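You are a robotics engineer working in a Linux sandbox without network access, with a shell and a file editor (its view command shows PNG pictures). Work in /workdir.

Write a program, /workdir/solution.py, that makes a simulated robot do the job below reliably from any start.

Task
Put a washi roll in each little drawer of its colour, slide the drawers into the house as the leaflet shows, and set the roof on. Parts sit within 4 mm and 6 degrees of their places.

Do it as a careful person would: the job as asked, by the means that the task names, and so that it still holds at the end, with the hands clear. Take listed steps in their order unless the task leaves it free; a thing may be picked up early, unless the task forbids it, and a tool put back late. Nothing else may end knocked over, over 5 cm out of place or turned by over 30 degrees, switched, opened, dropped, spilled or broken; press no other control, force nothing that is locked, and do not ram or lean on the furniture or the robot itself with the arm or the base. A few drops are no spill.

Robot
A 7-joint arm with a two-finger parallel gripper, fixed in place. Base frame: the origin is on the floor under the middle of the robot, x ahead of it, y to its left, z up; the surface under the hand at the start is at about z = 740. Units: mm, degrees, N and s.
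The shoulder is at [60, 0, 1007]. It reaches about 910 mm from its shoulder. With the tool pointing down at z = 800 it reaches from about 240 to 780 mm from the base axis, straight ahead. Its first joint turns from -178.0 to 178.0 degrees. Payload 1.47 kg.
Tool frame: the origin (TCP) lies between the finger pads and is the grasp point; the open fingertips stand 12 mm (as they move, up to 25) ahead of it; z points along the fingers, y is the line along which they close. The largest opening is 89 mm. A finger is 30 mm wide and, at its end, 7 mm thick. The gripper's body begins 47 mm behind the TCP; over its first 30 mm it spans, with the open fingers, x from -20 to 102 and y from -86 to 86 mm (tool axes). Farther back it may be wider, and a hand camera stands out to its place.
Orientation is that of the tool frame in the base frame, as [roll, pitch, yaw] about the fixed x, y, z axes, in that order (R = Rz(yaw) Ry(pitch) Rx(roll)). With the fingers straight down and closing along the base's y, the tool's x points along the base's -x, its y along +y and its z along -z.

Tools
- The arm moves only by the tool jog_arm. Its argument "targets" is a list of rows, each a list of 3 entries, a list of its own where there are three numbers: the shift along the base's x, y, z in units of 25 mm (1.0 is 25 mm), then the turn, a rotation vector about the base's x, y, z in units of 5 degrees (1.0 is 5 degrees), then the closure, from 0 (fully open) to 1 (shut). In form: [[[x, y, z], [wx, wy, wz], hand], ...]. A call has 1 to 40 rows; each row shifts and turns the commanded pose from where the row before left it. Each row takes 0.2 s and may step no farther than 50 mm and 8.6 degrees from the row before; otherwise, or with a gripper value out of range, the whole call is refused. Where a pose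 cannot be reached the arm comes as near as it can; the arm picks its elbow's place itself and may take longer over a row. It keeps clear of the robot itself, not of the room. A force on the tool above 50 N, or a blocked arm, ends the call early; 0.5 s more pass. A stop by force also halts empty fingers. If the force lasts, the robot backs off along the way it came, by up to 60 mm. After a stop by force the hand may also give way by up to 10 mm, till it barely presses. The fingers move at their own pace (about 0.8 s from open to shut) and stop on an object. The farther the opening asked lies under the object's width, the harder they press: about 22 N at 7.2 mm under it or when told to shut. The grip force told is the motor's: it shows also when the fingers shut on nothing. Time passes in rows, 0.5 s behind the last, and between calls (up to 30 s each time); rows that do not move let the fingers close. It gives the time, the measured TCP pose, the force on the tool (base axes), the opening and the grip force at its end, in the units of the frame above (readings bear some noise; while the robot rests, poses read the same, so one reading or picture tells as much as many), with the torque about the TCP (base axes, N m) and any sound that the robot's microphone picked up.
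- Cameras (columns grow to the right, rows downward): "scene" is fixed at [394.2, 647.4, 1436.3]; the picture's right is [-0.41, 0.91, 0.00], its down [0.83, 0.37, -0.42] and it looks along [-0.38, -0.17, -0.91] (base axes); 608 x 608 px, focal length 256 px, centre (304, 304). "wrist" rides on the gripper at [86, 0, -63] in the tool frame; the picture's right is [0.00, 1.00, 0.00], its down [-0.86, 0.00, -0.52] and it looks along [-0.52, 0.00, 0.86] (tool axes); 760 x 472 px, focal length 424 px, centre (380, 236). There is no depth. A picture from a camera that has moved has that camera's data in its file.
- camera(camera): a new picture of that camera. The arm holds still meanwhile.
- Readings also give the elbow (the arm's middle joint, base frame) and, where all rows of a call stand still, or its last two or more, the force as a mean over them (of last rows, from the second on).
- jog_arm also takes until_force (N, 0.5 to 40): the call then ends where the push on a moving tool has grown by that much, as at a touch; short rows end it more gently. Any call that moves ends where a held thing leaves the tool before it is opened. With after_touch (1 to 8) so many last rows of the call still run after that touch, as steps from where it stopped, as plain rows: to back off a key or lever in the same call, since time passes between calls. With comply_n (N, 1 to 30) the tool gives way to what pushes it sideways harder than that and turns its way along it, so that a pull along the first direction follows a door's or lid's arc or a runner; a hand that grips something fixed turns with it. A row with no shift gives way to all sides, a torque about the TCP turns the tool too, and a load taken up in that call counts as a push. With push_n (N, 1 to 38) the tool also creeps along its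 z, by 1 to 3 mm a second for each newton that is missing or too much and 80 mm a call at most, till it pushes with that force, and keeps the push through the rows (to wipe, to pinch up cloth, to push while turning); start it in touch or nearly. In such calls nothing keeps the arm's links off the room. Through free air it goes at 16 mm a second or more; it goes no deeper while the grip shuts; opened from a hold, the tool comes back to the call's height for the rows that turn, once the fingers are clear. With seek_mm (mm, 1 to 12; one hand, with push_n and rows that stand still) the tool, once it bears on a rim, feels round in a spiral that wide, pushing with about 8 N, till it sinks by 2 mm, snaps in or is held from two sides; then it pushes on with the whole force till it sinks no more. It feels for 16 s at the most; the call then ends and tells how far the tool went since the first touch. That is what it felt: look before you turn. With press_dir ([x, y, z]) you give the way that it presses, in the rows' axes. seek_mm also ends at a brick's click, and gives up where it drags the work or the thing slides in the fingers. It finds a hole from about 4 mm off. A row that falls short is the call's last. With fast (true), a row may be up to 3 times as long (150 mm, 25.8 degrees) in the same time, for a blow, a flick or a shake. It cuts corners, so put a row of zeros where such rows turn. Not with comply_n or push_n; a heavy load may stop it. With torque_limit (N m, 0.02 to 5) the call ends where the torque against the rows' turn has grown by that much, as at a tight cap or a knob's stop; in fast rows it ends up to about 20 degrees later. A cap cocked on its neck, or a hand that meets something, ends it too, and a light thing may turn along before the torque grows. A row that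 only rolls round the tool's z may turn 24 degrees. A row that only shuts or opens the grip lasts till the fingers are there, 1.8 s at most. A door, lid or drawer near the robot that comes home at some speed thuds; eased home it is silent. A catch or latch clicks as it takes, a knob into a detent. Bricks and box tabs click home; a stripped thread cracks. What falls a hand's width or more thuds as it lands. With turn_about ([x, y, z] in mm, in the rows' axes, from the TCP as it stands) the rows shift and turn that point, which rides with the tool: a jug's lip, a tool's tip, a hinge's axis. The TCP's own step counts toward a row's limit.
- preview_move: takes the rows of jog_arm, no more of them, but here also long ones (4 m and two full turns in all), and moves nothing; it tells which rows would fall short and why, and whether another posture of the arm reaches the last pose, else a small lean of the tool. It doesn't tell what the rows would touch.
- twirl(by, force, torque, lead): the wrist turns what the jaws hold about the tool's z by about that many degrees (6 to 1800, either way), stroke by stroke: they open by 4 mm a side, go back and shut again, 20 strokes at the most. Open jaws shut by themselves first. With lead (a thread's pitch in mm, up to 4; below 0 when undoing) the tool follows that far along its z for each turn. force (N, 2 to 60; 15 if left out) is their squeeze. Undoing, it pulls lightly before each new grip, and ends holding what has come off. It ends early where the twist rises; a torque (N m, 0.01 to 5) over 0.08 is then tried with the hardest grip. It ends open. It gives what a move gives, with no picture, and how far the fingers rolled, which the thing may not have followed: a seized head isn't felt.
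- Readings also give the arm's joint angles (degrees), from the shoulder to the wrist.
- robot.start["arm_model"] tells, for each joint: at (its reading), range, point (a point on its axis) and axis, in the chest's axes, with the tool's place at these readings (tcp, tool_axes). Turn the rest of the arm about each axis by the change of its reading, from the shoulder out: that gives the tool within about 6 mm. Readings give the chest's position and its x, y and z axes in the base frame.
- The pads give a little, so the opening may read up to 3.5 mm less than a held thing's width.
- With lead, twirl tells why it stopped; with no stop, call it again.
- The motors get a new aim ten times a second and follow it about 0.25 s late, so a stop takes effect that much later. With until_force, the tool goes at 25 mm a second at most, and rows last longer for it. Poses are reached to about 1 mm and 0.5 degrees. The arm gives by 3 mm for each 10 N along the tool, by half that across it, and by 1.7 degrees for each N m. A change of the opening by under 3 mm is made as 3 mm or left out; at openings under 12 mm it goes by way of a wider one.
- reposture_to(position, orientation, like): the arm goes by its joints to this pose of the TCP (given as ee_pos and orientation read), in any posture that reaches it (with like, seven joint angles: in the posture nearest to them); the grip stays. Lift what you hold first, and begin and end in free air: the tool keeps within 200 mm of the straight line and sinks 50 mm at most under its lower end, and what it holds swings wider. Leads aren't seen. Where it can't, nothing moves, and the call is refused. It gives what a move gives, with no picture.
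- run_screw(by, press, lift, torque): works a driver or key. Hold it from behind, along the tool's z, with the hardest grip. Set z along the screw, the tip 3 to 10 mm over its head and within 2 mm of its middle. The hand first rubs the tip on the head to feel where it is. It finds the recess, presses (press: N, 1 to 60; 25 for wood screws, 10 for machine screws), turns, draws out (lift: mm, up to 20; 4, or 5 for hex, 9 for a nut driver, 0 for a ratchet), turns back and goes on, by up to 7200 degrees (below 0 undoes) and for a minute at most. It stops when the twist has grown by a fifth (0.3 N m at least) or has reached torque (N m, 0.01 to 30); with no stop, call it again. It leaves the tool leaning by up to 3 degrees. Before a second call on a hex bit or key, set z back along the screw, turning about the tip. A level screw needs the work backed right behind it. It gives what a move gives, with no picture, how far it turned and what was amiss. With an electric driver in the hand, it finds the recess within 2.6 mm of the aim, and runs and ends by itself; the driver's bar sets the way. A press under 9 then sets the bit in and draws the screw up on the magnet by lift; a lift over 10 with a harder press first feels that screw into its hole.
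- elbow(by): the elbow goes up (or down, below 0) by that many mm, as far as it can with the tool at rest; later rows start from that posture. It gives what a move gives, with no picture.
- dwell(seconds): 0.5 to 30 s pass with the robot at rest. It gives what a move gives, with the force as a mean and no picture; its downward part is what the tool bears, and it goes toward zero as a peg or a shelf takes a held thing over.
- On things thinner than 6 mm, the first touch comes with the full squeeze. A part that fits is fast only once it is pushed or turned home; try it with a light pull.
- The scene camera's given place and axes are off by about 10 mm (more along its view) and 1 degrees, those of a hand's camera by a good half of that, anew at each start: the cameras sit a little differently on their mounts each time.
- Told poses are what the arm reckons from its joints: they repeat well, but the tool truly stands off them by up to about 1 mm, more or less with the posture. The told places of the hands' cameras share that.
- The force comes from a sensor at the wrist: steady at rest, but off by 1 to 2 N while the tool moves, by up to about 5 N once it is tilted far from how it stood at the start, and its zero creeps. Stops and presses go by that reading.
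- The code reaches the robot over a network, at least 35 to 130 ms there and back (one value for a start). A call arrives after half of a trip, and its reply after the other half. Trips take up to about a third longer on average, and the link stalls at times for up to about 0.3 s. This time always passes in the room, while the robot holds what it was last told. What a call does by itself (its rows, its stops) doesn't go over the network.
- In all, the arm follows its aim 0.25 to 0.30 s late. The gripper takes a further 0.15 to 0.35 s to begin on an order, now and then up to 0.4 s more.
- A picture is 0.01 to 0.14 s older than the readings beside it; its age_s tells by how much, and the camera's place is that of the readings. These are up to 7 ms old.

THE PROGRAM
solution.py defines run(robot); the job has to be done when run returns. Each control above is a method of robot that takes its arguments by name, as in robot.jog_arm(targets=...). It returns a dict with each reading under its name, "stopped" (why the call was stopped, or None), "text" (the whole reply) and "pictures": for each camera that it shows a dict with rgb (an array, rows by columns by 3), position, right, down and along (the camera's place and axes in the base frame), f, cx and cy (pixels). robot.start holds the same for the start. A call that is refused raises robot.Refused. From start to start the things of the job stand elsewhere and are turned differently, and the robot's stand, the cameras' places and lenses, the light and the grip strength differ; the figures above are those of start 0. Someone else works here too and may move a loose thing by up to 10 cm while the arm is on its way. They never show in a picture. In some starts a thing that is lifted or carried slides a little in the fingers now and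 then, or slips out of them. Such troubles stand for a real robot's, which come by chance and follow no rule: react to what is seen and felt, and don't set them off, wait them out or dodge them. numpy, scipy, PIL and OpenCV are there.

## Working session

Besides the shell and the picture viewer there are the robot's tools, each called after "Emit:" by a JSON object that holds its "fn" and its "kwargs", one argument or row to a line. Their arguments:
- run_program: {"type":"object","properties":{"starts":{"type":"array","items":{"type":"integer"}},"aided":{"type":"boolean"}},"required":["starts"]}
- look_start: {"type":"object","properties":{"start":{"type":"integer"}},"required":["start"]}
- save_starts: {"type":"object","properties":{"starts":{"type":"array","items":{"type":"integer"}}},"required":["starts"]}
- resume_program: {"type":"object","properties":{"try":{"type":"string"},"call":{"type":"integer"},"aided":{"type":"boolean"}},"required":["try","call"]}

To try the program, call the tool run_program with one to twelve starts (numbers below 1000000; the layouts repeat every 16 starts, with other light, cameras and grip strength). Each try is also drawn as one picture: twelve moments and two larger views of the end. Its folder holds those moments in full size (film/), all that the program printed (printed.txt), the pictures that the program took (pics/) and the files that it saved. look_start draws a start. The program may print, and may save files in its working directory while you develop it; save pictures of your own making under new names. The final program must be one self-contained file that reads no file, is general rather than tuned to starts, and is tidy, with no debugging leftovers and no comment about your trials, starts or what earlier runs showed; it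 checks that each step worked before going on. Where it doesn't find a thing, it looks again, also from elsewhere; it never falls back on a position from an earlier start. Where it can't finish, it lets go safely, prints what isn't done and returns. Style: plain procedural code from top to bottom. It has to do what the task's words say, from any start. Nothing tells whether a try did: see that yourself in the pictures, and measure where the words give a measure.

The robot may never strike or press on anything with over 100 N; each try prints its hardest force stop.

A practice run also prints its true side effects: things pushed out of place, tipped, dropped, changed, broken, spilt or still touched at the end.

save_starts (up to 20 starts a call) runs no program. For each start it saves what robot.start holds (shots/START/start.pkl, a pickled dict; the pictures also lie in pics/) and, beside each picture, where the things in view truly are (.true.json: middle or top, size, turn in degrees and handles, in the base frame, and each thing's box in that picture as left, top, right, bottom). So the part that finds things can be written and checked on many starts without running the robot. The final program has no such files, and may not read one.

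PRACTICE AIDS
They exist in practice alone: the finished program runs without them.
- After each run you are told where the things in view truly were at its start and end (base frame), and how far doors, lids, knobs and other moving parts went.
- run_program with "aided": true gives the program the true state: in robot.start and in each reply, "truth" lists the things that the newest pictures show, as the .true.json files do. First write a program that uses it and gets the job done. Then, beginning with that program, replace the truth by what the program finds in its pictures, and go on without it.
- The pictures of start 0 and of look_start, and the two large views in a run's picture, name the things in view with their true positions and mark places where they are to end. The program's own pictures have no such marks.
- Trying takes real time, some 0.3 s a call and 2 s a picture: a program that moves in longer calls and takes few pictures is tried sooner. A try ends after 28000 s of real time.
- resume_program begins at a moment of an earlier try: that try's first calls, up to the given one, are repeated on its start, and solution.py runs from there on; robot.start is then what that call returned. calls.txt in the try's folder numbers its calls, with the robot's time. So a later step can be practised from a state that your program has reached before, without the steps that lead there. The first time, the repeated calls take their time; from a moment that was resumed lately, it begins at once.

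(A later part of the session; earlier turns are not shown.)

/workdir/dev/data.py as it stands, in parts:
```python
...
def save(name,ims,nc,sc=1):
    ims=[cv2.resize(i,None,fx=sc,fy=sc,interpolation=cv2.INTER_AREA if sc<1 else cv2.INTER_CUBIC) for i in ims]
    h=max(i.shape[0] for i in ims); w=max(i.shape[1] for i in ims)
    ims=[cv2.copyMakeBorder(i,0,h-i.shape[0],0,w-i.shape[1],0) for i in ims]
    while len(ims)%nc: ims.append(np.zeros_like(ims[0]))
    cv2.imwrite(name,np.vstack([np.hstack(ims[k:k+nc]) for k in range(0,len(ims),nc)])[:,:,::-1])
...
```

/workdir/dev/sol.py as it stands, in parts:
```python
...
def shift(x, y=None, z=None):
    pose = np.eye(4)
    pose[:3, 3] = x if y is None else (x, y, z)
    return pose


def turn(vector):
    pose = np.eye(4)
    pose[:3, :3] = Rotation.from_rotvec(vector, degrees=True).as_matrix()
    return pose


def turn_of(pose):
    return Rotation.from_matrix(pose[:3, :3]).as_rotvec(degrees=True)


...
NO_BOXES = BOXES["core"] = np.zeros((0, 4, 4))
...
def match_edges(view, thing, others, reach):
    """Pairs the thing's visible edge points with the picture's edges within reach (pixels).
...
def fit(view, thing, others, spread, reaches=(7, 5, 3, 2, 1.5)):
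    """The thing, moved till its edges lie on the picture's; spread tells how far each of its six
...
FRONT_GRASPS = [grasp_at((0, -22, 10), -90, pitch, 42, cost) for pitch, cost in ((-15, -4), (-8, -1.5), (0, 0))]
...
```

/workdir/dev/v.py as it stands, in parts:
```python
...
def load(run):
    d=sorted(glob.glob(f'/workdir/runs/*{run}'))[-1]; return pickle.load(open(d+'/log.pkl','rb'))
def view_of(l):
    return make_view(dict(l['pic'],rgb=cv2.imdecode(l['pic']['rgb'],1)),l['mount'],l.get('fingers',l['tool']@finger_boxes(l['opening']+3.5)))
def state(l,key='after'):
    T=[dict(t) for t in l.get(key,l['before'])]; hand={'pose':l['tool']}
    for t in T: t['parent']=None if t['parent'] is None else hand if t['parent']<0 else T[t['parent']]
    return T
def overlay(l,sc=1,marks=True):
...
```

Emit:
{"fn": "run_program", "kwargs": {
  "starts": [49,54]
}}

```text
start 49: the program ran to its end; ended at 913 s after 718 calls; force stops 0; side effects: none; picture: runs/019_start49/film.png
truly, at the start (base frame, mm): drawer house middle [147.0, 558.0, 789.0], turned -45.0 degrees; teal matchbox tray middle [-143.0, 422.0, 757.0], turned 178.0 degrees; yellow matchbox tray middle [10.0, 494.0, 757.0], turned -65.0 degrees; pink matchbox tray middle [-92.0, 601.0, 757.0], turned 43.0 degrees; yellow matchbox tray middle [-85.0, 427.0, 757.0], turned 1.0 degrees; yellow washi roll middle [615.0, 439.0, 753.0], turned -171.0 degrees; pink matchbox tray middle [-178.0, 593.0, 757.0], turned -86.0 degrees; pink washi roll middle [342.0, 361.0, 753.0], turned 167.0 degrees; teal matchbox tray middle [-9.0, 658.0, 757.0], turned 93.0 degrees; teal washi roll middle [613.0, 536.0, 753.0], turned 37.0 degrees; pink matchbox tray middle [-79.0, 504.0, 757.0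], turned 9.0 degrees; pink washi roll middle [568.0, 345.0, 751.0], turned 161.0 degrees; teal matchbox tray middle [3.0, 383.0, 757.0], turned -42.0 degrees; teal washi roll middle [486.0, 359.0, 753.0], turned 111.0 degrees; yellow matchbox tray middle [-159.0, 503.0, 757.0], turned 114.0 degrees; yellow washi roll middle [624.0, 369.0, 753.0], turned 157.0 degrees
truly, at the end (base frame, mm): drawer house middle [467.0, 362.0, 795.0], turned 86.0 degrees; teal matchbox tray middle [-143.0, 422.0, 757.0], turned 178.0 degrees; pink matchbox tray middle [-92.0, 601.0, 757.0], turned 43.0 degrees; pink washi roll middle [-96.0, 604.0, 755.0], turned -55.0 degrees; yellow matchbox tray middle [-85.0, 427.0, 757.0], turned 1.0 degrees; pink matchbox tray middle [-178.0, 593.0, 757.0], turned -86.0 degrees; pink washi roll middle [-79.0, 510.0, 755.0], turned -125.0 degrees; teal matchbox tray middle [-9.0, 658.0, 757.0], turned 93.0 degrees; pink matchbox tray middle [-79.0, 504.0, 757.0], turned 9.0 degrees; pink washi roll middle [-173.0, 594.0, 755.0], turned -120.0 degrees; teal matchbox tray middle [3.0, 383.0, 757.0], turned -42.0 degrees; teal washi roll middle [-14.0, 658.0, 755.0], turned -153.0 degrees; yellow matchbox tray middle [-159.0, 503.0, 757.0], turned 114.0 degrees; yellow washi roll middle [-163.0, 501.0, 755.0], turned -107.0 degrees; card roof middle [496.0, 624.0, 772.0], turned 14.0 degrees; drawer house parts board middle [-106.0, 522.0, 743.0], turned 1.0 degrees
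[42] Trouble: the yellow roll isn't where it was.
[87] Trouble: the yellow drawer doesn't sit right in the fingers.
[87] Trouble: the arm was stopped on its way.
[112] Trouble: the yellow drawer can't be found.
[135] Trouble: the yellow drawer can't be found.
[158] Trouble: the yellow drawer can't be found.
[181] Trouble: the yellow drawer can't be found.
[204] Trouble: the yellow drawer can't be found.
[227] Trouble: the yellow drawer can't be found.
Not done: 0 drawers lack their rolls, 9 aren't in the house, and the roof isn't on.
pictures 227 clock 913.1 real 666

start 54: the program ran to its end; ended at 1371 s after 896 calls; force stops 0; side effects: chest house is still touched; picture: runs/019_start54/film.png
truly, at the start (base frame, mm): drawer house middle [167.0, 455.0, 789.0], turned -126.0 degrees; teal matchbox tray middle [-198.0, 323.0, 757.0], turned 113.0 degrees; teal washi roll middle [330.0, 290.0, 752.0], turned 56.0 degrees; yellow matchbox tray middle [-72.0, 447.0, 757.0], turned 0.0 degrees; yellow washi roll middle [406.0, 288.0, 752.0], turned -153.0 degrees; pink matchbox tray middle [-153.0, 542.0, 757.0], turned 0.0 degrees; pink washi roll middle [263.0, 362.0, 753.0], turned 128.0 degrees; yellow matchbox tray middle [-317.0, 322.0, 756.0], turned 113.0 degrees; yellow washi roll middle [491.0, 487.0, 753.0], turned -15.0 degrees; pink matchbox tray middle [-233.0, 542.0, 757.0], turned 0.0 degrees; pink washi roll middle [364.0, 384.0, 753.0], turned -125.0 degrees; teal matchbox tray middle [-79.0, 593.0, 757.0], turned 20.0 degrees; teal washi roll middle [260.0, 479.0, 751.0], turned 80.0 degrees; pink matchbox tray middle [-161.0, 460.0, 757.0], turned -66.0 degrees; pink washi roll middle [459.0, 406.0, 753.0],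 turned -177.0 degrees; teal matchbox tray middle [-52.0, 321.0, 757.0], turned -130.0 degrees
truly, at the end (base frame, mm): drawer house middle [-25.0, 232.0, 769.0], turned 152.0 degrees; teal matchbox tray middle [-242.0, 320.0, 757.0], turned 106.0 degrees; teal washi roll middle [-101.0, 438.0, 755.0], turned -119.0 degrees; yellow matchbox tray middle [-13.0, 252.0, 775.0], turned 152.0 degrees; pink matchbox tray middle [-53.0, 273.0, 777.0], turned 152.0 degrees; yellow washi roll middle [-261.0, 452.0, 755.0], turned 17.0 degrees; pink matchbox tray middle [-251.0, 541.0, 757.0], turned -7.0 degrees; pink washi roll middle [-185.0, 453.0, 755.0], turned -55.0 degrees; teal matchbox tray middle [-92.0, 449.0, 757.0], turned 144.0 degrees; teal washi roll middle [354.0, 379.0, 755.0], turned 86.0 degrees; pink matchbox tray middle [-190.0, 451.0, 757.0], turned -74.0 degrees; pink washi roll middle [-250.0, 546.0, 755.0], turned -88.0 degrees; teal matchbox tray middle [367.0, 384.0, 757.0], turned 98.0 degrees; teal washi roll middle [-248.0, 319.0, 755.0], turned 7.0 degrees; yellow matchbox tray middle [-262.0, 447.0, 757.0], turned -7.0 degrees; card roof middle [433.0, 598.0, 771.0], turned -174.0 degrees
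[23] Trouble: something is in the way.
[51] Trouble: the pink roll slipped out of the fingers.
[92] Trouble: the teal drawer doesn't sit right in the fingers.
[114] Trouble: the teal drawer doesn't go into its cell.
[123] Trouble: the pink drawer doesn't sit right in the fingers.
[151] Trouble: the house can't be found.
[174] Trouble: the house can't be found.
[197] Trouble: the house can't be found.
[220] Trouble: the house can't be found.
[243] Trouble: the house can't be found.
[266] Trouble: the house can't be found.
Not done: 0 drawers lack their rolls, 8 aren't in the house, and the roof isn't on.
pictures 266 clock 1371.1 real 1521
```

```bash
cd /workdir/dev; cat ../runs/019_start49/trace.txt | cut -c1-120 | tail -22; python v.py 019_start49 list 69-88 | cut -c1-170; python v.py 019_start49 71-86 sc=0.5 nc=4
```

```text
0-0 straighten [ 20.   1.  -3. 110.   0.  69.  -0.]
22-27 fill teal [0.3 1.1 2.4]
28-33 fill pink [0.6 0.1 2.2]
34-39 fill pink [-0.4 -0.   2.4]
42-42 lose yellow roll [504. 545. 746.]
44-49 fill yellow [ 0.1 -0.1  2.3]
50-55 fill teal [ 0.4 -0.1  2.5]
56-61 fill yellow [ 0.2 -0.1  2.3]
62-67 fill teal [ 1.2 -1.   2.5]
68-73 fill pink [-0.8 -0.6  2.3]
74-79 fill yellow [ 0.3 -0.6  2.3]
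82-83 house_stands True 8 [146.5 559.2 739.6] -45.3
84-85 advance True [146.5 560.3 739.8] -44.6 [0.17, 0.13, -0.21]
85-86 advance False [150.  564.9 740.4] -42.0 [0.31, -0.08, -1.06]
89-89 lose yellow drawer [485. 361. 761.]
87-89 put_down yellow drawer
95-95 lose house [150. 565. 740.]
69 352.9 look:863<pick:1070<fill:1156<g:1494 [611  34 806   4  14   7] o 43.7 f [0.4, 0.0, 0.0]
70 359.3 check_hold:1044<pick:1082<fill:1156<g:1494 [611  34 813   4  13   7] o 29.2 f [0.3, -0.1, -0.2]
71 370.6 check_hold:1044<fill:1162<g:1494<fill_next:1190 [638 111 835   7   2   1] o 29.2 f [0.0, -0.2, -0.1]
72 377.5 look:863<fill:1171<g:1494<fill_next:1190 [639 111 845   7   0   0] o 38.4 f [0.3, -0.5, -0.2]
73 381.9 look:863<look_at:940<take_next_step:1428 [ 528   81 1023    0    0   30] o 38.4 f [0.3, 0.1, 0.1]
74 390.4 look:863<pick:1070<fill:1156<g:1494 [675  33 844   3   0   0] o 44.3 f [0.2, -0.4, 0.1]
75 393.0 look:863<pick:1070<fill:1156<g:1494 [674  33 808   4   0   0] o 44.3 f [0.0, -0.3, 0.2]
76 399.4 check_hold:1044<pick:1082<fill:1156<g:1494 [675  33 816   3   0   0] o 29.6 f [0.0, -0.1, 0.1]
77 411.0 check_hold:1044<fill:1162<g:1494<fill_next:1190 [550 114 835 -10   0   0] o 29.6 f [0.3, -0.2, 0.0]
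78 417.7 look:863<fill:1171<g:1494<fill_next:1190 [549 114 844 -10   0   0] o 37.6 f [0.3, -0.2, 0.1]
79 424.4 look:863<pick:1070<slide_in:1260<g:1494 [ 490   98  843 -106    0  -15] o 55.6 f [0.2, 0.1, 0.1]
80 427.1 look:863<pick:1070<slide_in:1260<g:1494 [ 489   98  808 -107    0  -15] o 55.6 f [0.2, 0.1, 0.3]
81 433.4 check_hold:1044<pick:1082<slide_in:1260<g:1494 [ 490   98  817 -107   -1  -15] o 41.2 f [0.2, -0.2, -0.4]
82 435.5 check_hold:1044<house_stands:1238<g:1494<slide_in:1268 [ 539   94  857 -131    0  -15] o 41.2 f [0.2, 0.0, -0.1]
83 441.2 check_hold:1044<slide_in:1273<g:1494<stow_next:1349 [ 490   87  792 -142   -1   -7] o 41.2 f [0.5, -0.3, -0.1]
84 461.2 advance:1250<g:1494<slide_in:1280<g:1494 [ 516   85  786 -140    0  -21] o 41.2 f [0.1, 0.1, -0.2]
85 463.3 advance:1250<g:1494<slide_in:1280<g:1494 [ 524   85  786 -142    0  -20] o 41.2 f [0.3, 0.0, -1.2]
86 468.6 check_hold:1044<house_stands:1238<g:1494<slide_in:1268 [ 446   81  856 -149    0  -20] o 41.2 f [0.2, 0.2, -1.6]
87 486.3 look:863<put_down:1112<g:1494<recover:1415 [580  38 817  42   0 -21] o 40.7 f [0.8, 0.1, 0.3]
88 491.9 look:863<put_down:1118<g:1494<recover:1415 [581  38 844  42   0 -21] o 46.8 f [0.5, -0.3, 0.4]
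```

View /workdir/dev/t.png

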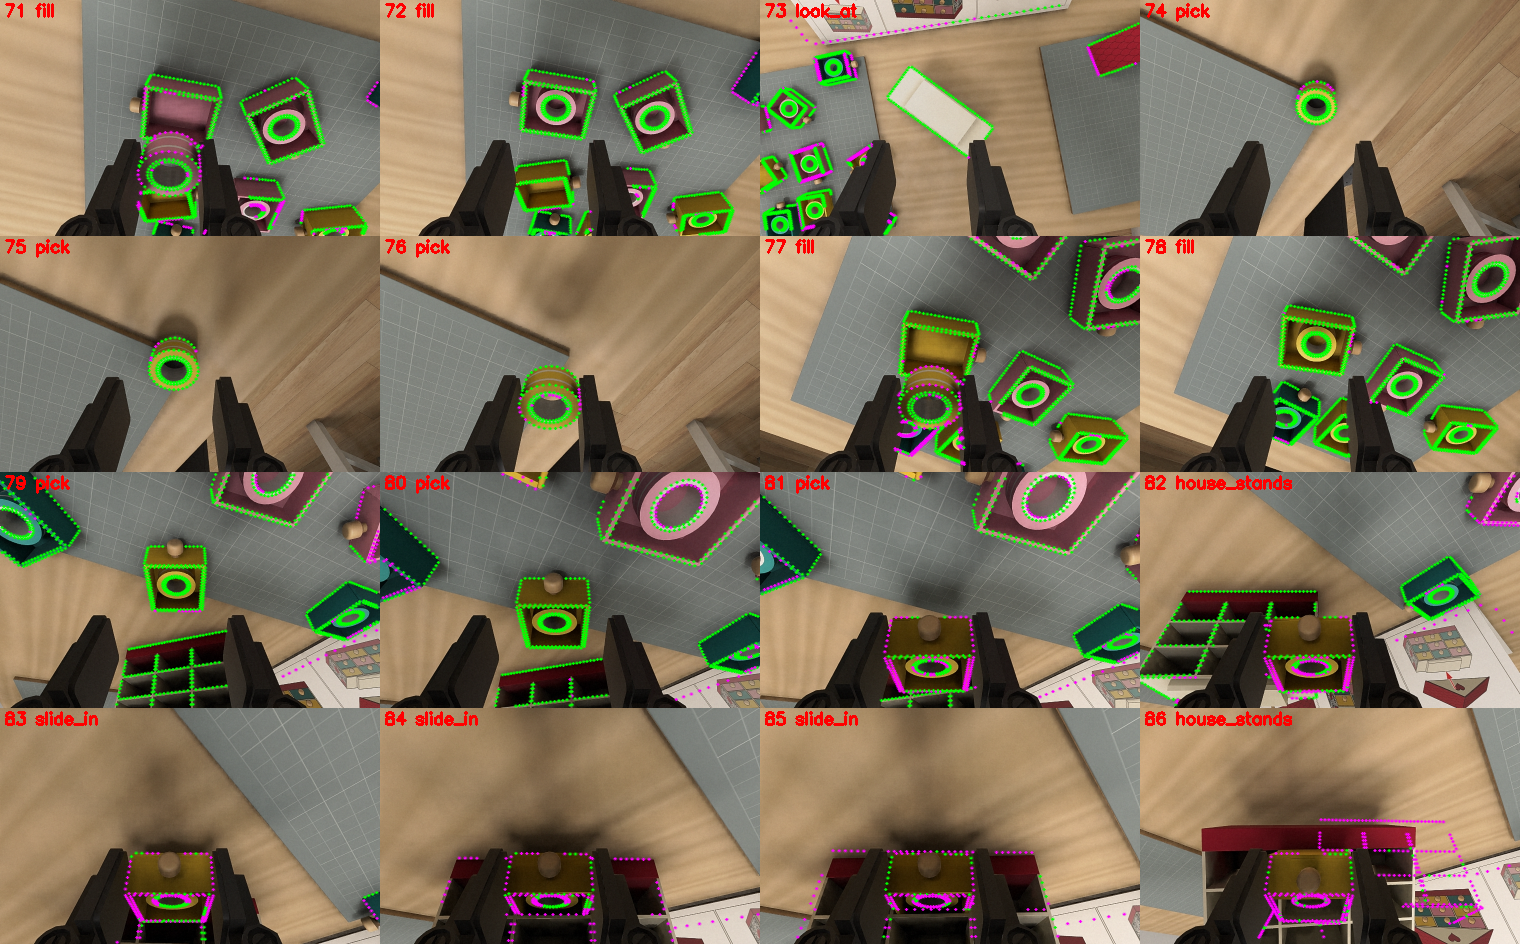

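```bash
cd /workdir/dev; python - <<'E'
from v import *
L=load('019_start49')
for i in range(80,88):
    l=L[i]
    for key in ('before','after'):
        if key in l:
            for t in l[key]:
                if t['parent']==-1: print(i,key,inv(t['seat'])[:3,3],turn_of(inv(t['seat'])@inv(FRONT_GRASPS[0]['tool'])), t.get('support'))
ims=[]
for i in (81,82,83,84):
  for m in (False,True):
    ims.append(overlay(L[i],2,m)[500:944,480:1040])
save('t.png',ims,4)
E
```

```text
81 before [ -0.4 -28.1  32.7] [0.1 0.3 0.1] None
81 after [  0.2 -27.8  32.5] [0.3 0.5 0.1] None
82 before [  0.2 -27.8  32.5] [0.3 0.5 0.1] None
82 after [  0.6 -27.5  32.1] [0.1 0.6 0.2] None
83 before [  0.6 -27.5  32.1] [0.1 0.6 0.2] None
83 after [  0.2 -30.7  31.6] [ 5.3 -0.1  1.1] None
84 before [  0.2 -30.7  31.6] [ 5.3 -0.1  1.1] None
85 before [  0.2 -30.7  31.6] [ 5.3 -0.1  1.1] None
86 before [  0.2 -30.7  31.6] [ 5.3 -0.1  1.1] None
87 before [  0.2 -30.7  31.6] [ 5.3 -0.1  1.1] None
87 after [  0.2 -30.7  31.6] [ 5.3 -0.1  1.1] None
```

View /workdir/dev/t.png

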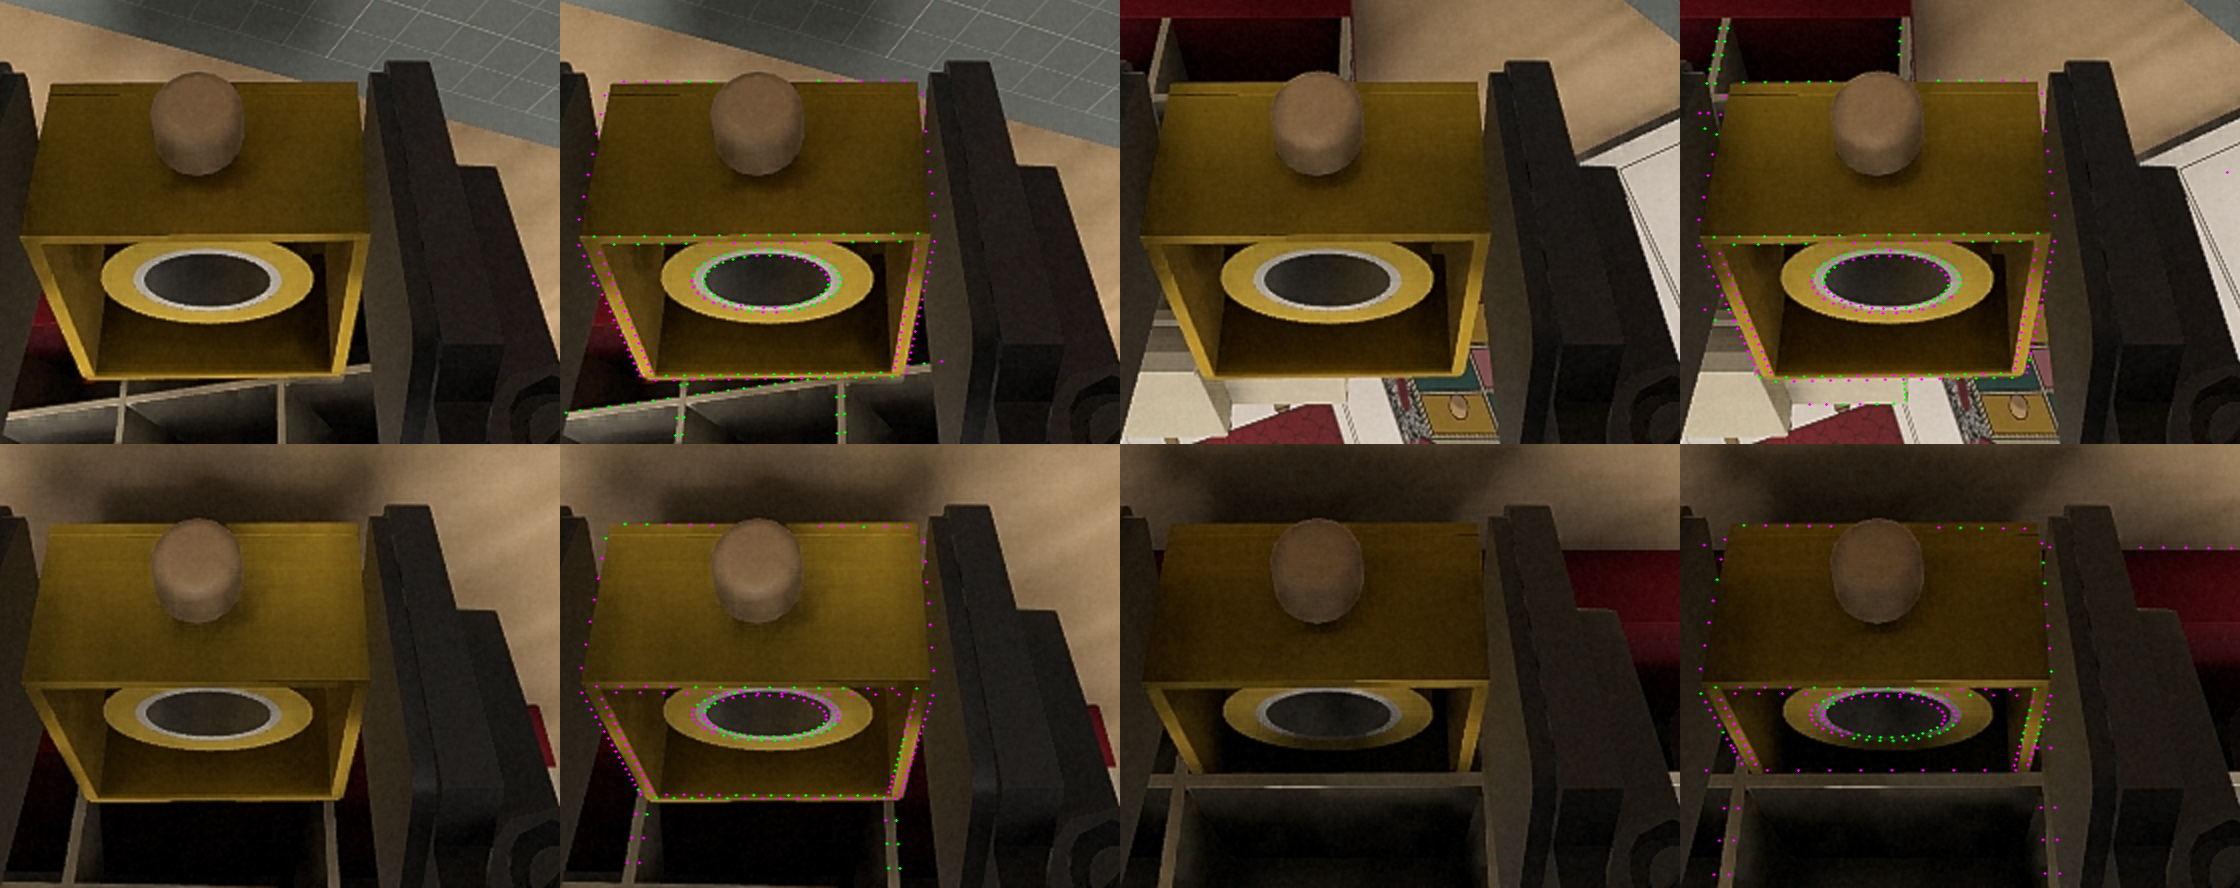

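```bash
cd /workdir/dev; cat > s1.py <<'E'
from v import *
np.set_printoptions(precision=2)
L=load(sys.argv[1])
for i in map(int,sys.argv[2:]):
    l=L[i]; v=view_of(l); T=state(l,'before'); d=[t for t in T if t['parent'] is not None and 'kind' not in t['parent']][0]
    base=l['tool']@FRONT_GRASPS[0]['seat']
    print(i,l['where'][:2],'opening',l['opening'],'before',(inv(base)@d['pose']@shift(0,25,22))[:3,3]-[0,25,22],turn_of(inv(base)@d['pose']))
    for w in (40.4,40.7,41,41.3,41.6):
        S=np.diag([w/42,1,1,1]); res=[]
        for p in (-8,-6,-4,-2,0,2):
          for dz in (-0.7,0,0.7):
            g=base@shift(0,-22,16+dz)@turn(p*X)@shift(0,22,-16)
            f=fit(v,dict(d,pose=g@S),NO_BOXES,(2,2,2,3,1,1),(5,3,2,1.5,1.5,1.5))
            P,n,off,fo=match_edges(v,f,NO_BOXES,2)
            res.append((f['support'],f['pose']@inv(S),np.sqrt(np.mean(off[fo]**2))))
        s,P,r=max(res,key=lambda r:r[0]); rel=inv(base)@P
        print('   w',w,'sup %.2f rms %.2f'%(s,r),'nose',(rel@shift(0,25,22))[:3,3]-[0,25,22],'front',(rel@shift(0,-25,22))[:3,3]-[0,-25,22],turn_of(rel))
E
python s1.py 019_start49 81 82 83 84 85
```

```text
81 ['check_hold:1044', 'pick:1082'] opening 41.2 before [ 0.59 -0.15  0.3 ] [-0.11 -0.29 -0.11]
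   w 40.4 sup 0.64 rms 0.73 nose [-0.15 -1.93  0.82] front [-0.17 -1.93  1.31] [-0.56 -0.41 -0.02]
   w 40.7 sup 0.66 rms 0.73 nose [-0.04 -1.18  0.59] front [-0.12 -1.17  0.95] [-0.41 -0.46 -0.1 ]
   w 41 sup 0.70 rms 0.60 nose [ 0.04 -0.43  0.36] front [-0.06 -0.43  0.59] [-0.26 -0.51 -0.12]
   w 41.3 sup 0.73 rms 0.57 nose [0.11 0.27 0.13] front [0.   0.27 0.24] [-0.13 -0.48 -0.12]
   w 41.6 sup 0.74 rms 0.56 nose [ 0.15  0.79 -0.07] front [ 0.06  0.79 -0.05] [-0.03 -0.41 -0.09]
82 ['check_hold:1044', 'house_stands:1238'] opening 41.2 before [ 0.06 -0.38  0.34] [-0.26 -0.52 -0.13]
   w 40.4 sup 0.72 rms 0.78 nose [-0.45 -2.18  1.48] front [-0.66 -2.18  1.65] [-0.2  -0.62 -0.25]
   w 40.7 sup 0.75 rms 0.70 nose [-0.41 -1.33  1.28] front [-0.57 -1.33  1.25] [ 0.03 -0.55 -0.19]
   w 41 sup 0.79 rms 0.63 nose [-0.37 -0.76  0.66] front [-0.49 -0.76  0.97] [-0.35 -0.47 -0.13]
   w 41.3 sup 0.83 rms 0.57 nose [-0.18 -0.06  0.41] front [-0.44 -0.06  0.61] [-0.24 -0.46 -0.31]
   w 41.6 sup 0.84 rms 0.54 nose [-0.21  0.43  0.27] front [-0.38  0.43  0.34] [-0.08 -0.39 -0.19]
83 ['check_hold:1044', 'slide_in:1273'] opening 41.2 before [-0.33 -0.66  0.86] [-0.07 -0.6  -0.21]
   w 40.4 sup 0.58 rms 0.86 nose [ 0.23 -0.99 -2.52] front [-0.32 -0.83  1.46] [-4.56 -0.27 -0.64]
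   w 40.7 sup 0.60 rms 0.74 nose [ 0.12 -0.33 -2.62] front [-0.21 -0.18  1.14] [-4.31 -0.14 -0.38]
   w 41 sup 0.64 rms 0.69 nose [ 0.1   0.37 -2.85] front [-0.13  0.51  0.8 ] [-4.19 -0.11 -0.26]
   w 41.3 sup 0.66 rms 0.67 nose [ 0.11  1.04 -3.14] front [-0.07  1.17  0.47] [-4.15 -0.15 -0.2 ]
   w 41.6 sup 0.68 rms 0.68 nose [ 0.12  1.65 -3.4 ] front [-0.01  1.77  0.14] [-4.06 -0.2  -0.15]
84 ['advance:1250', 'g:1494'] opening 41.2 before [ 0.73  1.41 -3.67] [-5.32  0.14 -1.06]
   w 40.4 sup 0.58 rms 0.80 nose [-1.36 -1.41 -4.5 ] front [-0.37 -1.06  1.33] [-6.69  0.25  1.17]
   w 40.7 sup 0.58 rms 0.80 nose [-1.34 -0.75 -5.01] front [-0.31 -0.38  0.99] [-6.9   0.26  1.21]
   w 41 sup 0.60 rms 0.78 nose [-1.22  0.52 -5.4 ] front [-0.09  0.98  1.24] [-7.64  0.66  1.29]
   w 41.3 sup 0.59 rms 0.76 nose [-1.18  1.14 -5.73] front [-0.05  1.59  0.9 ] [-7.63  0.58  1.28]
   w 41.6 sup 0.61 rms 0.47 nose [-0.34  1.27 -2.94] front [-0.18  1.36  0.13] [-3.51 -0.19  0.19]
85 ['advance:1250', 'g:1494'] opening 41.2 before [ 0.73  1.41 -3.67] [-5.32  0.14 -1.06]
   w 40.4 sup 0.58 rms 0.87 nose [-1.22 -1.54 -5.78] front [-0.07 -1.03  1.19] [-8.02  0.26  1.36]
   w 40.7 sup 0.59 rms 0.87 nose [-1.1  -0.88 -5.98] front [-0.04 -0.39  0.87] [-7.88  0.15  1.25]
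   w 41 sup 0.59 rms 0.80 nose [-1.04 -0.15 -6.26] front [0.03 0.32 0.53] [-7.8   0.16  1.26]
   w 41.3 sup 0.59 rms 0.83 nose [-0.96  0.51 -6.49] front [0.09 0.98 0.2 ] [-7.7   0.14  1.21]
   w 41.6 sup 0.61 rms 0.75 nose [-0.86  1.7  -7.02] front [0.3  2.28 0.47] [-8.62  0.46  1.31]
```

```bash
cd /workdir/dev; cat ../runs/019_start54/trace.txt | cut -c1-120 | sed -n 1,60p; python v.py 019_start54 list 80-126 | cut -c1-170
```

```text
0-0 straighten [ 56.   1.   4. 110.   0.  69.   0.]
16-21 fill teal [-2.2  0.4  2.5]
24-29 fill yellow [0.8 0.5 2.3]
30-35 fill teal [0.4 0.3 2.6]
35-35 straighten [ 94.   1.   1. 110.  -0.  69.   0.]
36-41 fill pink [-0.7 -0.2  2.2]
42-47 fill pink [1.2 0.2 2.1]
51-51 lose pink roll [-38. 599. 782.]
53-58 fill pink [-0.3  0.3  2.3]
59-64 fill yellow [0.4 0.6 2.3]
65-70 fill teal [0.3 0.9 2.5]
71-76 fill yellow [ 0.6 -0.   2.3]
79-80 house_stands True 8 [167.1 455.3 739.2] -126.1
81-82 advance True [167.2 454.3 739.2] -127.0 [-0.18, -0.72, -0.14]
82-83 advance True [167.3 453.4 739.3] -127.2 [-0.1, -0.65, -0.27]
76-83 slide_in yellow (0, 1)
83-84 house_stands True 25 [167.1 453.5 739.2] -127.4
84-84 stands_out (0, 1) 23.0
84-85 house_stands True 25 [167.2 453.4 738.9] -127.4
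85-85 stands_out (0, 1) 1.5
88-89 house_stands True 8 [167.  453.6 739.1] -127.4
90-91 advance False [167.  453.6 739.1] -127.4 [-0.23, -0.66, -1.07]
94-94 lose teal drawer [-72. 452. 769.]
92-94 put_down teal drawer
98-98 lose house [167. 454. 739.]
97-98 house_stands False 8 None
99-100 house_stands True 8 [164.5 491.3 739. ] -138.2
101-102 advance False [164.5 491.3 739. ] -138.2 [-0.11, -0.51, -0.17]
102-103 house_stands True 8 [164.1 492.2 739. ] -137.9
104-105 advance False [164.1 492.2 739. ] -137.9 [-0.08, -0.45, -0.63]
105-106 house_stands True 8 [162.3 495.5 739. ] -135.9
107-108 advance False [162.3 495.5 739. ] -135.9 [0.0, -0.33, 0.01]
108-109 house_stands True 8 [161.4 496.7 739. ] -135.4
110-111 advance False [161.4 496.7 739. ] -135.4 [-0.2, -0.55, -0.68]
111-112 house_stands True 8 [159.9 497.8 738.9] -133.8
113-114 advance False [159.9 497.8 738.9] -133.8 [-0.07, -0.49, -0.27]
114-116 put_down teal drawer
119-120 house_stands True 8 [162.  496.1 739. ] -134.4
121-122 advance False [165.  494.4 739.8] -132.9 [-0.31, -0.43, -1.05]
124-124 lose teal drawer [-206.  318.  743.]
125-125 lose pink drawer [-49. 318. 785.]
123-125 put_down pink drawer
126-126 lose teal drawer [-66. 466. 745.]
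126-126 lose yellow drawer [-322.  320.  743.]
128-128 lose house [165. 494. 740.]
128-128 lose yellow drawer [-233.  452.  746.]
128-128 lose pink drawer [-157.  463.  745.]
128-128 straighten [101.   1.  -6. 110.  -0.  69.   0.]
136-136 lose pink drawer [-233.  548.  745.]
137-137 lose pink drawer [-58. 277. 749.]
80 463.5 check_hold:1044<slide_in:1273<g:1494<stow_next:1349 [509  87 793 -62   0  -9] o 41.2 f [-0.2, -0.6, -0.2]
81 482.6 advance:1250<g:1494<slide_in:1280<g:1494 [495  83 787 -61   0 -18] o 41.2 f [-0.2, -0.7, -0.2]
82 484.6 advance:1250<g:1494<slide_in:1280<g:1494 [489  82 788 -61   0 -18] o 41.2 f [-0.1, -0.7, -0.2]
83 490.1 look:863<house_stands:1238<g:1494<face_cell:1310 [503  85 868 -58   0 -12] o 46.8 f [-0.1, -0.4, -0.1]
84 501.7 look:863<house_stands:1238<g:1494<face_cell:1310 [503  85 869 -58   0 -12] o 0.0 f [-0.1, -0.6, -0.2]
85 511.6 look:863<pick:1070<slide_in:1260<g:1494 [589 103 843 173   0 -14] o 56.0 f [-0.1, -0.6, 0.0]
86 514.2 look:863<pick:1070<slide_in:1260<g:1494 [586 103 809 173   0 -15] o 56.0 f [-0.1, -0.4, 0.1]
87 520.5 check_hold:1044<pick:1082<slide_in:1260<g:1494 [587 103 816 173   0 -15] o 41.2 f [-0.1, -0.4, -0.4]
88 531.3 check_hold:1044<house_stands:1238<g:1494<slide_in:1268 [574  83 856 -59   0 -14] o 41.2 f [-0.1, -0.7, -0.4]
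89 536.8 check_hold:1044<slide_in:1273<g:1494<stow_next:1349 [546  84 792 -64   0  -6] o 41.2 f [-0.1, -0.5, -0.1]
90 555.9 advance:1250<g:1494<slide_in:1280<g:1494 [532  81 786 -63   0 -15] o 41.2 f [-0.1, -0.6, -1.2]
91 560.8 check_hold:1044<house_stands:1238<g:1494<slide_in:1268 [573  83 856 -59   0 -15] o 41.2 f [-0.1, -0.7, -1.2]
92 567.4 look:863<put_down:1112<g:1494<recover:1415 [491 104 817  43   0 -15] o 41.2 f [0.0, -0.4, -0.3]
93 572.7 look:863<put_down:1118<g:1494<recover:1415 [491 104 852  43   0 -15] o 46.8 f [-0.1, -0.5, -0.1]
94 580.3 look:863<pick:1070<slide_in:1260<g:1494 [360 111 842 -29   0 -15] o 56.0 f [0.0, -0.6, 0.0]
95 582.9 look:863<pick:1070<slide_in:1260<g:1494 [359 111 808 -29   0 -15] o 56.0 f [0.0, -0.5, -0.2]
96 589.4 check_hold:1044<pick:1082<slide_in:1260<g:1494 [360 111 817 -29   0 -14] o 41.2 f [0.0, -0.6, -0.3]
97 594.6 check_hold:1044<house_stands:1238<g:1494<slide_in:1268 [575  83 856 -59   0 -15] o 41.2 f [-0.1, -0.6, -0.2]
98 601.0 look:863<look_at:940<find:947<slide_in:1262 [430  77 973  -1   0  30] o 41.2 f [-0.1, -0.6, -0.2]
99 607.2 check_hold:1044<house_stands:1238<g:1494<slide_in:1268 [620  82 857 -50   0 -14] o 41.2 f [-0.1, -0.5, -0.1]
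100 612.7 check_hold:1044<slide_in:1273<g:1494<stow_next:1349 [594  83 792 -54  -1  -7] o 41.2 f [0.1, -0.6, -0.1]
101 631.5 advance:1250<g:1494<slide_in:1280<g:1494 [575  80 786 -52   0 -15] o 41.2 f [-0.2, -0.4, -0.2]
102 636.5 check_hold:1044<house_stands:1238<g:1494<slide_in:1268 [620  82 857 -50   0 -15] o 41.2 f [-0.2, -0.6, -0.2]
103 642.0 check_hold:1044<slide_in:1273<g:1494<stow_next:1349 [595  83 792 -54   0  -6] o 41.2 f [-0.1, -0.5, 0.0]
104 660.6 advance:1250<g:1494<slide_in:1280<g:1494 [576  80 786 -52   0 -15] o 41.2 f [0.1, -0.5, -0.6]
105 665.5 check_hold:1044<house_stands:1238<g:1494<slide_in:1268 [620  82 856 -50   0 -15] o 41.2 f [0.0, -0.6, -0.3]
106 671.0 check_hold:1044<slide_in:1273<g:1494<stow_next:1349 [596  84 791 -55   0  -6] o 41.2 f [-0.2, -0.6, 0.1]
107 687.5 advance:1250<g:1494<slide_in:1280<g:1494 [577  81 785 -54   0 -15] o 41.2 f [0.1, -0.5, -0.1]
108 692.4 check_hold:1044<house_stands:1238<g:1494<slide_in:1268 [622  83 856 -52   0 -15] o 41.2 f [-0.1, -0.5, -0.4]
109 697.9 check_hold:1044<slide_in:1273<g:1494<stow_next:1349 [596  84 792 -56  -1  -5] o 41.2 f [-0.2, -0.6, -0.1]
110 716.5 advance:1250<g:1494<slide_in:1280<g:1494 [578  81 787 -54   0 -13] o 41.2 f [-0.2, -0.7, -0.6]
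111 721.5 check_hold:1044<house_stands:1238<g:1494<slide_in:1268 [623  83 856 -53   0 -13] o 41.2 f [-0.3, -0.5, -0.2]
112 726.9 check_hold:1044<slide_in:1273<g:1494<stow_next:1349 [596  84 792 -57   0  -5] o 41.2 f [-0.1, -0.6, -0.1]
113 745.7 advance:1250<g:1494<slide_in:1280<g:1494 [578  81 786 -55   0 -12] o 41.2 f [0.0, -0.4, -0.3]
114 757.9 look:863<put_down:1112<g:1494<recover:1415 [509  50 820  42   0 -13] o 41.2 f [-0.2, -0.3, -0.2]
115 764.0 look:863<put_down:1118<g:1494<recover:1415 [509  50 828  42   0 -13] o 46.8 f [-0.3, -0.4, 0.0]
116 774.9 look:863<pick:1070<slide_in:1260<g:1494 [ 561  112  843 -158    0  -15] o 56.0 f [-0.1, -0.6, -0.1]
117 777.5 look:863<pick:1070<slide_in:1260<g:1494 [ 561  112  809 -158    0  -15] o 56.0 f [-0.2, -0.4, -0.1]
118 783.9 check_hold:1044<pick:1082<slide_in:1260<g:1494 [ 562  112  816 -158    0  -15] o 41.2 f [-0.2, -0.7, -0.3]
119 790.9 check_hold:1044<house_stands:1238<g:1494<slide_in:1268 [518  92 856 -44   0 -15] o 41.2 f [0.0, -0.6, -0.2]
120 796.5 check_hold:1044<slide_in:1273<g:1494<stow_next:1349 [527  90 791 -51  -1  -7] o 41.2 f [-0.1, -0.6, -0.2]
121 815.5 advance:1250<g:1494<slide_in:1280<g:1494 [507  87 786 -49  -1 -16] o 41.2 f [-0.2, -0.4, -1.1]
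122 820.3 check_hold:1044<house_stands:1238<g:1494<slide_in:1268 [512  92 857 -46   0 -16] o 41.2 f [-0.1, -0.5, -1.8]
123 826.6 look:863<put_down:1112<g:1494<recover:1415 [356 106 817  41  -1 -16] o 41.2 f [-0.1, -0.3, -1.7]
124 831.7 look:863<put_down:1118<g:1494<recover:1415 [356 106 867  41  -1 -16] o 46.8 f [-0.1, -0.3, -0.2]
125 837.2 look:863<look_at:940<find:947<take_next_step:1426 [299 109 972   0   0  30] o 46.8 f [-0.4, -0.5, 0.0]
126 841.6 look:863<look_at:940<find:947<take_next_step:1426 [298 109 893   0   0  30] o 46.8 f [-0.3, -0.3, -0.1]
```

```bash
cd /workdir/dev; python v.py 019_start54 80 81 82 83 89 90 91 100 101 104 107 121 sc=0.9 nc=4 crop=130,150,630,472 marks=0; python s1.py 019_start54 78 79 80 81 87 88 89 90 100 101 | grep -v "w 40\|w 41 "
```

```text
78 ['check_hold:1044', 'pick:1082'] opening 41.2 before [-0.14 -0.02 -0.65] [-0.18  0.14  0.03]
   w 41.3 sup 0.92 rms 0.33 nose [-0.08  0.58 -0.96] front [-0.08  0.58 -0.97] [0.01 0.21 0.01]
   w 41.6 sup 0.91 rms 0.44 nose [-0.09  1.22 -1.21] front [-0.08  1.22 -1.37] [0.18 0.19 0.01]
79 ['check_hold:1044', 'house_stands:1238'] opening 41.2 before [-0.09 -0.14 -0.68] [-0.12  0.21  0.02]
   w 41.3 sup 0.70 rms 0.76 nose [-0.3   0.52 -2.99] front [-0.34  0.56 -1.12] [-2.15  0.66 -0.06]
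   w 41.6 sup 0.70 rms 0.65 nose [-0.35  1.01 -3.46] front [-0.41  1.05 -1.48] [-2.27  0.19 -0.08]
80 ['check_hold:1044', 'slide_in:1273'] opening 41.2 before [-0.35 -0.21 -2.57] [-2.06  0.26 -0.05]
   w 41.3 sup 0.62 rms 0.76 nose [-0.25  0.46 -3.33] front [-0.54  0.51 -1.11] [-2.54 -0.15 -0.34]
   w 41.6 sup 0.62 rms 0.72 nose [-0.32  0.97 -3.51] front [-0.54  1.01 -1.43] [-2.39 -0.15 -0.24]
81 ['advance:1250', 'g:1494'] opening 41.2 before [-0.16 -0.15 -3.1 ] [-2.73 -0.03 -0.43]
   w 41.3 sup 0.56 rms 0.85 nose [ 0.9   0.7  -6.81] front [-0.79  1.12 -0.65] [-7.09 -0.52 -1.94]
   w 41.6 sup 0.57 rms 0.86 nose [ 0.85  1.31 -7.22] front [-0.83  1.73 -0.96] [-7.2  -0.84 -1.9 ]
87 ['check_hold:1044', 'pick:1082'] opening 41.2 before [-0.5  -0.51  0.21] [-0.02  0.18  0.02]
   w 41.3 sup 0.78 rms 0.66 nose [-0.04 -0.26  0.89] front [-0.02 -0.26  0.47] [ 0.48 -0.18  0.01]
   w 41.6 sup 0.79 rms 0.59 nose [-0.03  0.35  0.61] front [-0.02  0.36  0.09] [ 0.59 -0.14  0.01]
88 ['check_hold:1044', 'house_stands:1238'] opening 41.2 before [-0.05 -0.73  1.66] [ 1.13 -0.07  0.08]
   w 41.3 sup 0.75 rms 0.59 nose [-0.78 -1.16  0.96] front [-0.81 -1.16  0.59] [ 0.42 -0.08 -0.03]
   w 41.6 sup 0.75 rms 0.64 nose [-0.79 -0.59  0.71] front [-0.78 -0.59  0.19] [0.59 0.   0.01]
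89 ['check_hold:1044', 'slide_in:1273'] opening 41.2 before [-0.78 -1.61  1.36] [ 0.57 -0.17 -0.07]
   w 41.3 sup 0.76 rms 0.55 nose [-0.78 -0.93  1.09] front [-0.91 -0.93  0.6 ] [ 0.56 -0.31 -0.16]
   w 41.6 sup 0.79 rms 0.50 nose [-0.79 -0.37  0.82] front [-0.92 -0.36  0.25] [ 0.65 -0.36 -0.15]
90 ['advance:1250', 'g:1494'] opening 41.2 before [-0.75 -1.56  1.32] [ 0.35 -0.31 -0.18]
   w 41.3 sup 0.63 rms 0.51 nose [-0.09 -1.52  2.88] front [-0.38 -1.46  0.41] [ 2.84 -0.29 -0.35]
   w 41.6 sup 0.65 rms 0.58 nose [-0.16 -0.92  2.16] front [-0.37 -0.88  0.11] [ 2.34 -0.32 -0.26]
100 ['check_hold:1044', 'slide_in:1273'] opening 41.2 before [0.02 0.08 0.72] [ 0.39 -0.3  -0.36]
   w 41.3 sup 0.80 rms 0.48 nose [-0.25  0.98  0.35] front [-0.53  0.98  0.15] [ 0.22 -0.27 -0.33]
   w 41.6 sup 0.77 rms 0.45 nose [-0.24  1.58  0.08] front [-0.53  1.59 -0.3 ] [ 0.43 -0.24 -0.34]
101 ['advance:1250', 'g:1494'] opening 41.2 before [-0.23  0.35  0.61] [-0.09 -0.22 -0.35]
   w 41.3 sup 0.57 rms 0.42 nose [0.08 1.04 0.96] front [-0.18  1.05 -0.18] [ 1.3  -0.31 -0.31]
   w 41.6 sup 0.58 rms 0.47 nose [0.07 1.65 0.47] front [-0.18  1.66 -0.51] [ 1.12 -0.29 -0.29]
```

View /workdir/dev/t.png

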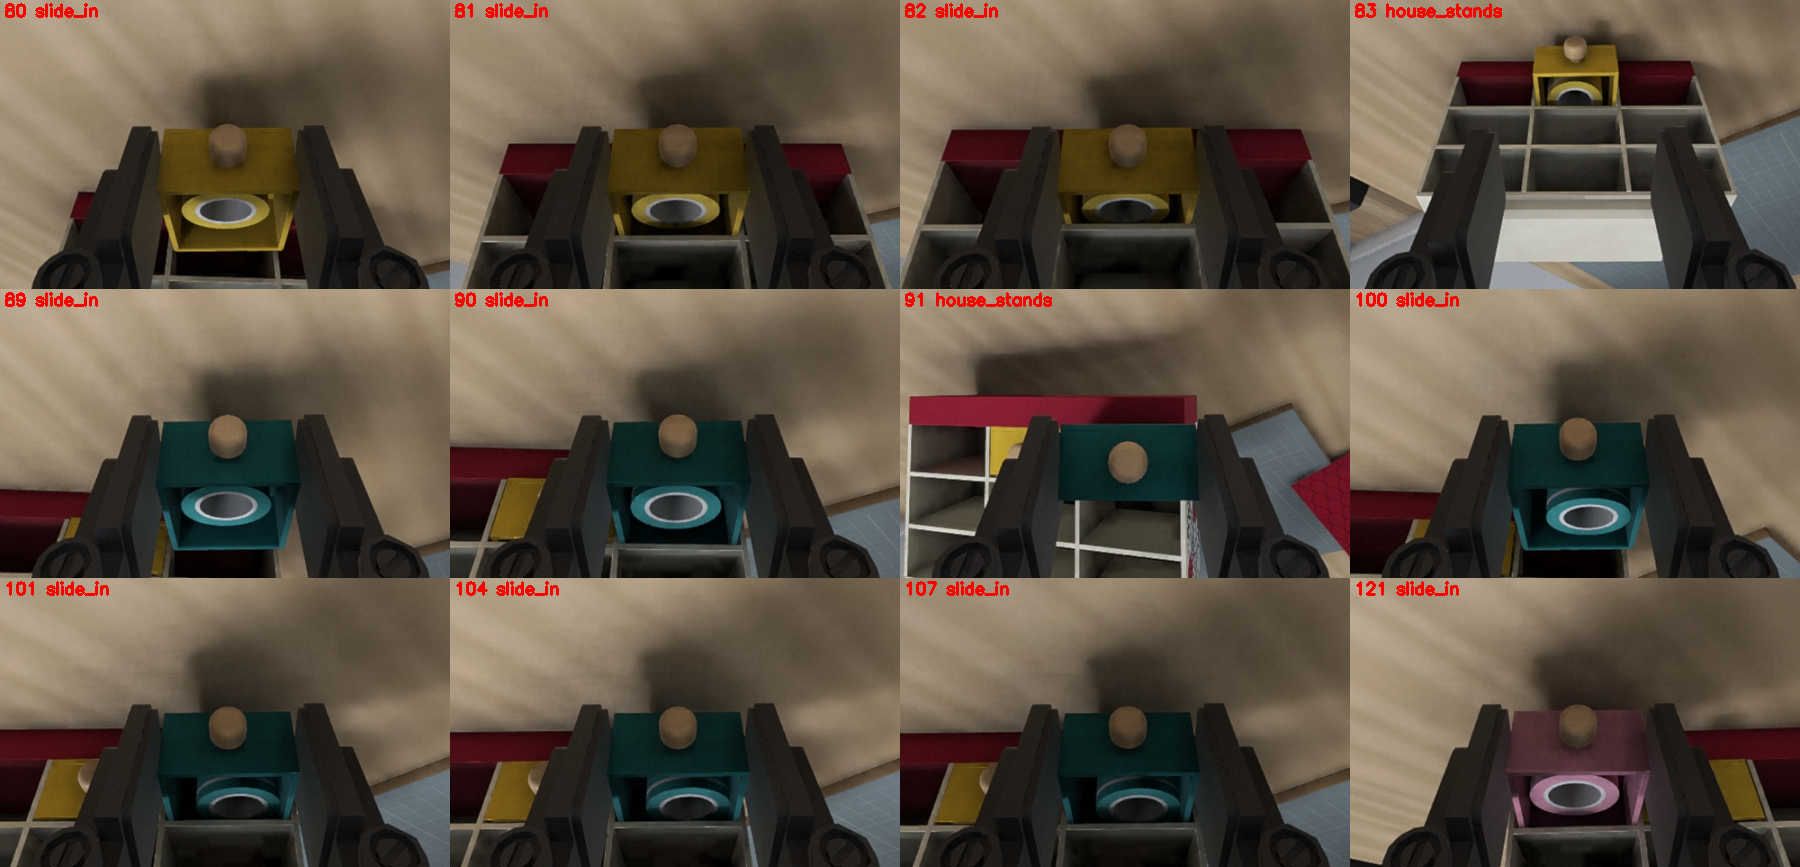

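```bash
cd /workdir/dev; python - <<'E'
from v import *
np.set_printoptions(precision=2)
for r in ('019_start49','019_start54'):
    L=load(r); R=[inv(l['tool'])@view_of(dict(l))['told'] if 0 else None for l in L]
    def told(p):
        t=shift(p['position']); t[:3,:3]=Rotation.from_matrix(np.column_stack([p['right'],p['down'],p['along']])).as_matrix(); return t
    R=[inv(l['tool'])@told(l['pic']) for l in L]
    M=np.median([x for x in R],axis=0); print(M[:3,3], L[5]['pic'].keys(), np.array([L[5]['pic'][k] for k in ('position','right')]))
    D=np.array([np.r_[(x@inv(M))[:3,3],turn_of(x@inv(M))] for x in R]); print(D.std(0),np.abs(D).max(0))
    for i in range(77,92): print(i,L[i]['where'][0],D[i])
E
sed -n 1,5p ../runs/019_start54/calls.txt | cut -c1-200
```

```text
[ 85.71  -0.26 -62.7 ] dict_keys(['position', 'right', 'down', 'along', 'f', 'cx', 'cy', 'age_s', 'rgb']) [[ 252.9   492.4  1158.6 ]
 [   0.93   -0.36    0.  ]]
[0.32 0.25 0.23 0.05 0.04 0.03] [1.14 1.   0.81 0.18 0.08 0.09]
77 check_hold:1044 [ 0.43  0.18  0.    0.01  0.   -0.03]
78 look:863 [ 0.82  0.03 -0.25 -0.06 -0.03 -0.02]
79 look:863 [ 1.09  0.18  0.26 -0.16 -0.   -0.05]
80 look:863 [ 0.78  0.56 -0.17 -0.16 -0.05 -0.04]
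81 check_hold:1044 [ 0.89  0.29  0.29 -0.11  0.02 -0.04]
82 check_hold:1044 [ 1.07  0.73 -0.11 -0.14  0.01  0.03]
83 check_hold:1044 [ 0.57  0.42  0.21 -0.06 -0.03  0.02]
84 advance:1250 [ 0.96  0.61 -0.01 -0.13 -0.05 -0.04]
85 advance:1250 [ 1.    0.26  0.13 -0.18 -0.06  0.01]
86 check_hold:1044 [ 1.14  0.65 -0.21 -0.13 -0.04  0.03]
87 look:863 [ 0.09  0.45  0.08 -0.1  -0.06 -0.07]
88 look:863 [ 0.03  0.67  0.14 -0.1  -0.04 -0.02]
89 look:863 [-0.26  0.3  -0.06 -0.   -0.04  0.  ]
90 look:863 [ 0.11  0.38  0.01  0.01 -0.04  0.01]
91 look:863 [-0.43  0.04  0.1   0.06 -0.07 -0.02]
[ 86.36   0.07 -62.39] dict_keys(['position', 'right', 'down', 'along', 'f', 'cx', 'cy', 'age_s', 'rgb']) [[284.1  579.6  955.3 ]
 [  0.73  -0.69  -0.01]]
[0.28 0.32 0.17 0.05 0.05 0.04] [0.91 0.86 0.6  0.17 0.12 0.09]
77 look:863 [ 0.01 -0.18 -0.29 -0.06  0.03  0.01]
78 check_hold:1044 [-0.41  0.04  0.05 -0.17  0.05  0.01]
79 check_hold:1044 [ 0.14  0.43  0.03  0.02  0.1  -0.07]
80 check_hold:1044 [ 0.02  0.46  0.11 -0.02  0.08 -0.02]
81 advance:1250 [ 0.16  0.58  0.05  0.02  0.08 -0.02]
82 advance:1250 [ 0.04  0.41  0.1   0.    0.04 -0.06]
83 look:863 [ 0.12  0.4  -0.02 -0.04  0.06 -0.05]
84 look:863 [ 0.3   0.4   0.18  0.02  0.12 -0.05]
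85 look:863 [-0.36 -0.07 -0.07 -0.16 -0.01 -0.05]
86 look:863 [-0.46 -0.03  0.05 -0.1   0.01 -0.03]
87 check_hold:1044 [-0.32 -0.06  0.16 -0.16 -0.06 -0.01]
88 check_hold:1044 [ 0.28  0.8  -0.15  0.01  0.11 -0.06]
89 check_hold:1044 [ 0.17  0.82 -0.16  0.    0.07 -0.03]
90 advance:1250 [ 0.4   0.3  -0.17  0.03  0.06 -0.01]
91 check_hold:1044 [ 0.13  0.53 -0.01  0.01  0.06 -0.03]
1 0.1 s preview_move
2 4.1 s jog_arm
3 5.5 s reposture_to
4 5.6 s preview_move
5 7.2 s jog_arm
```

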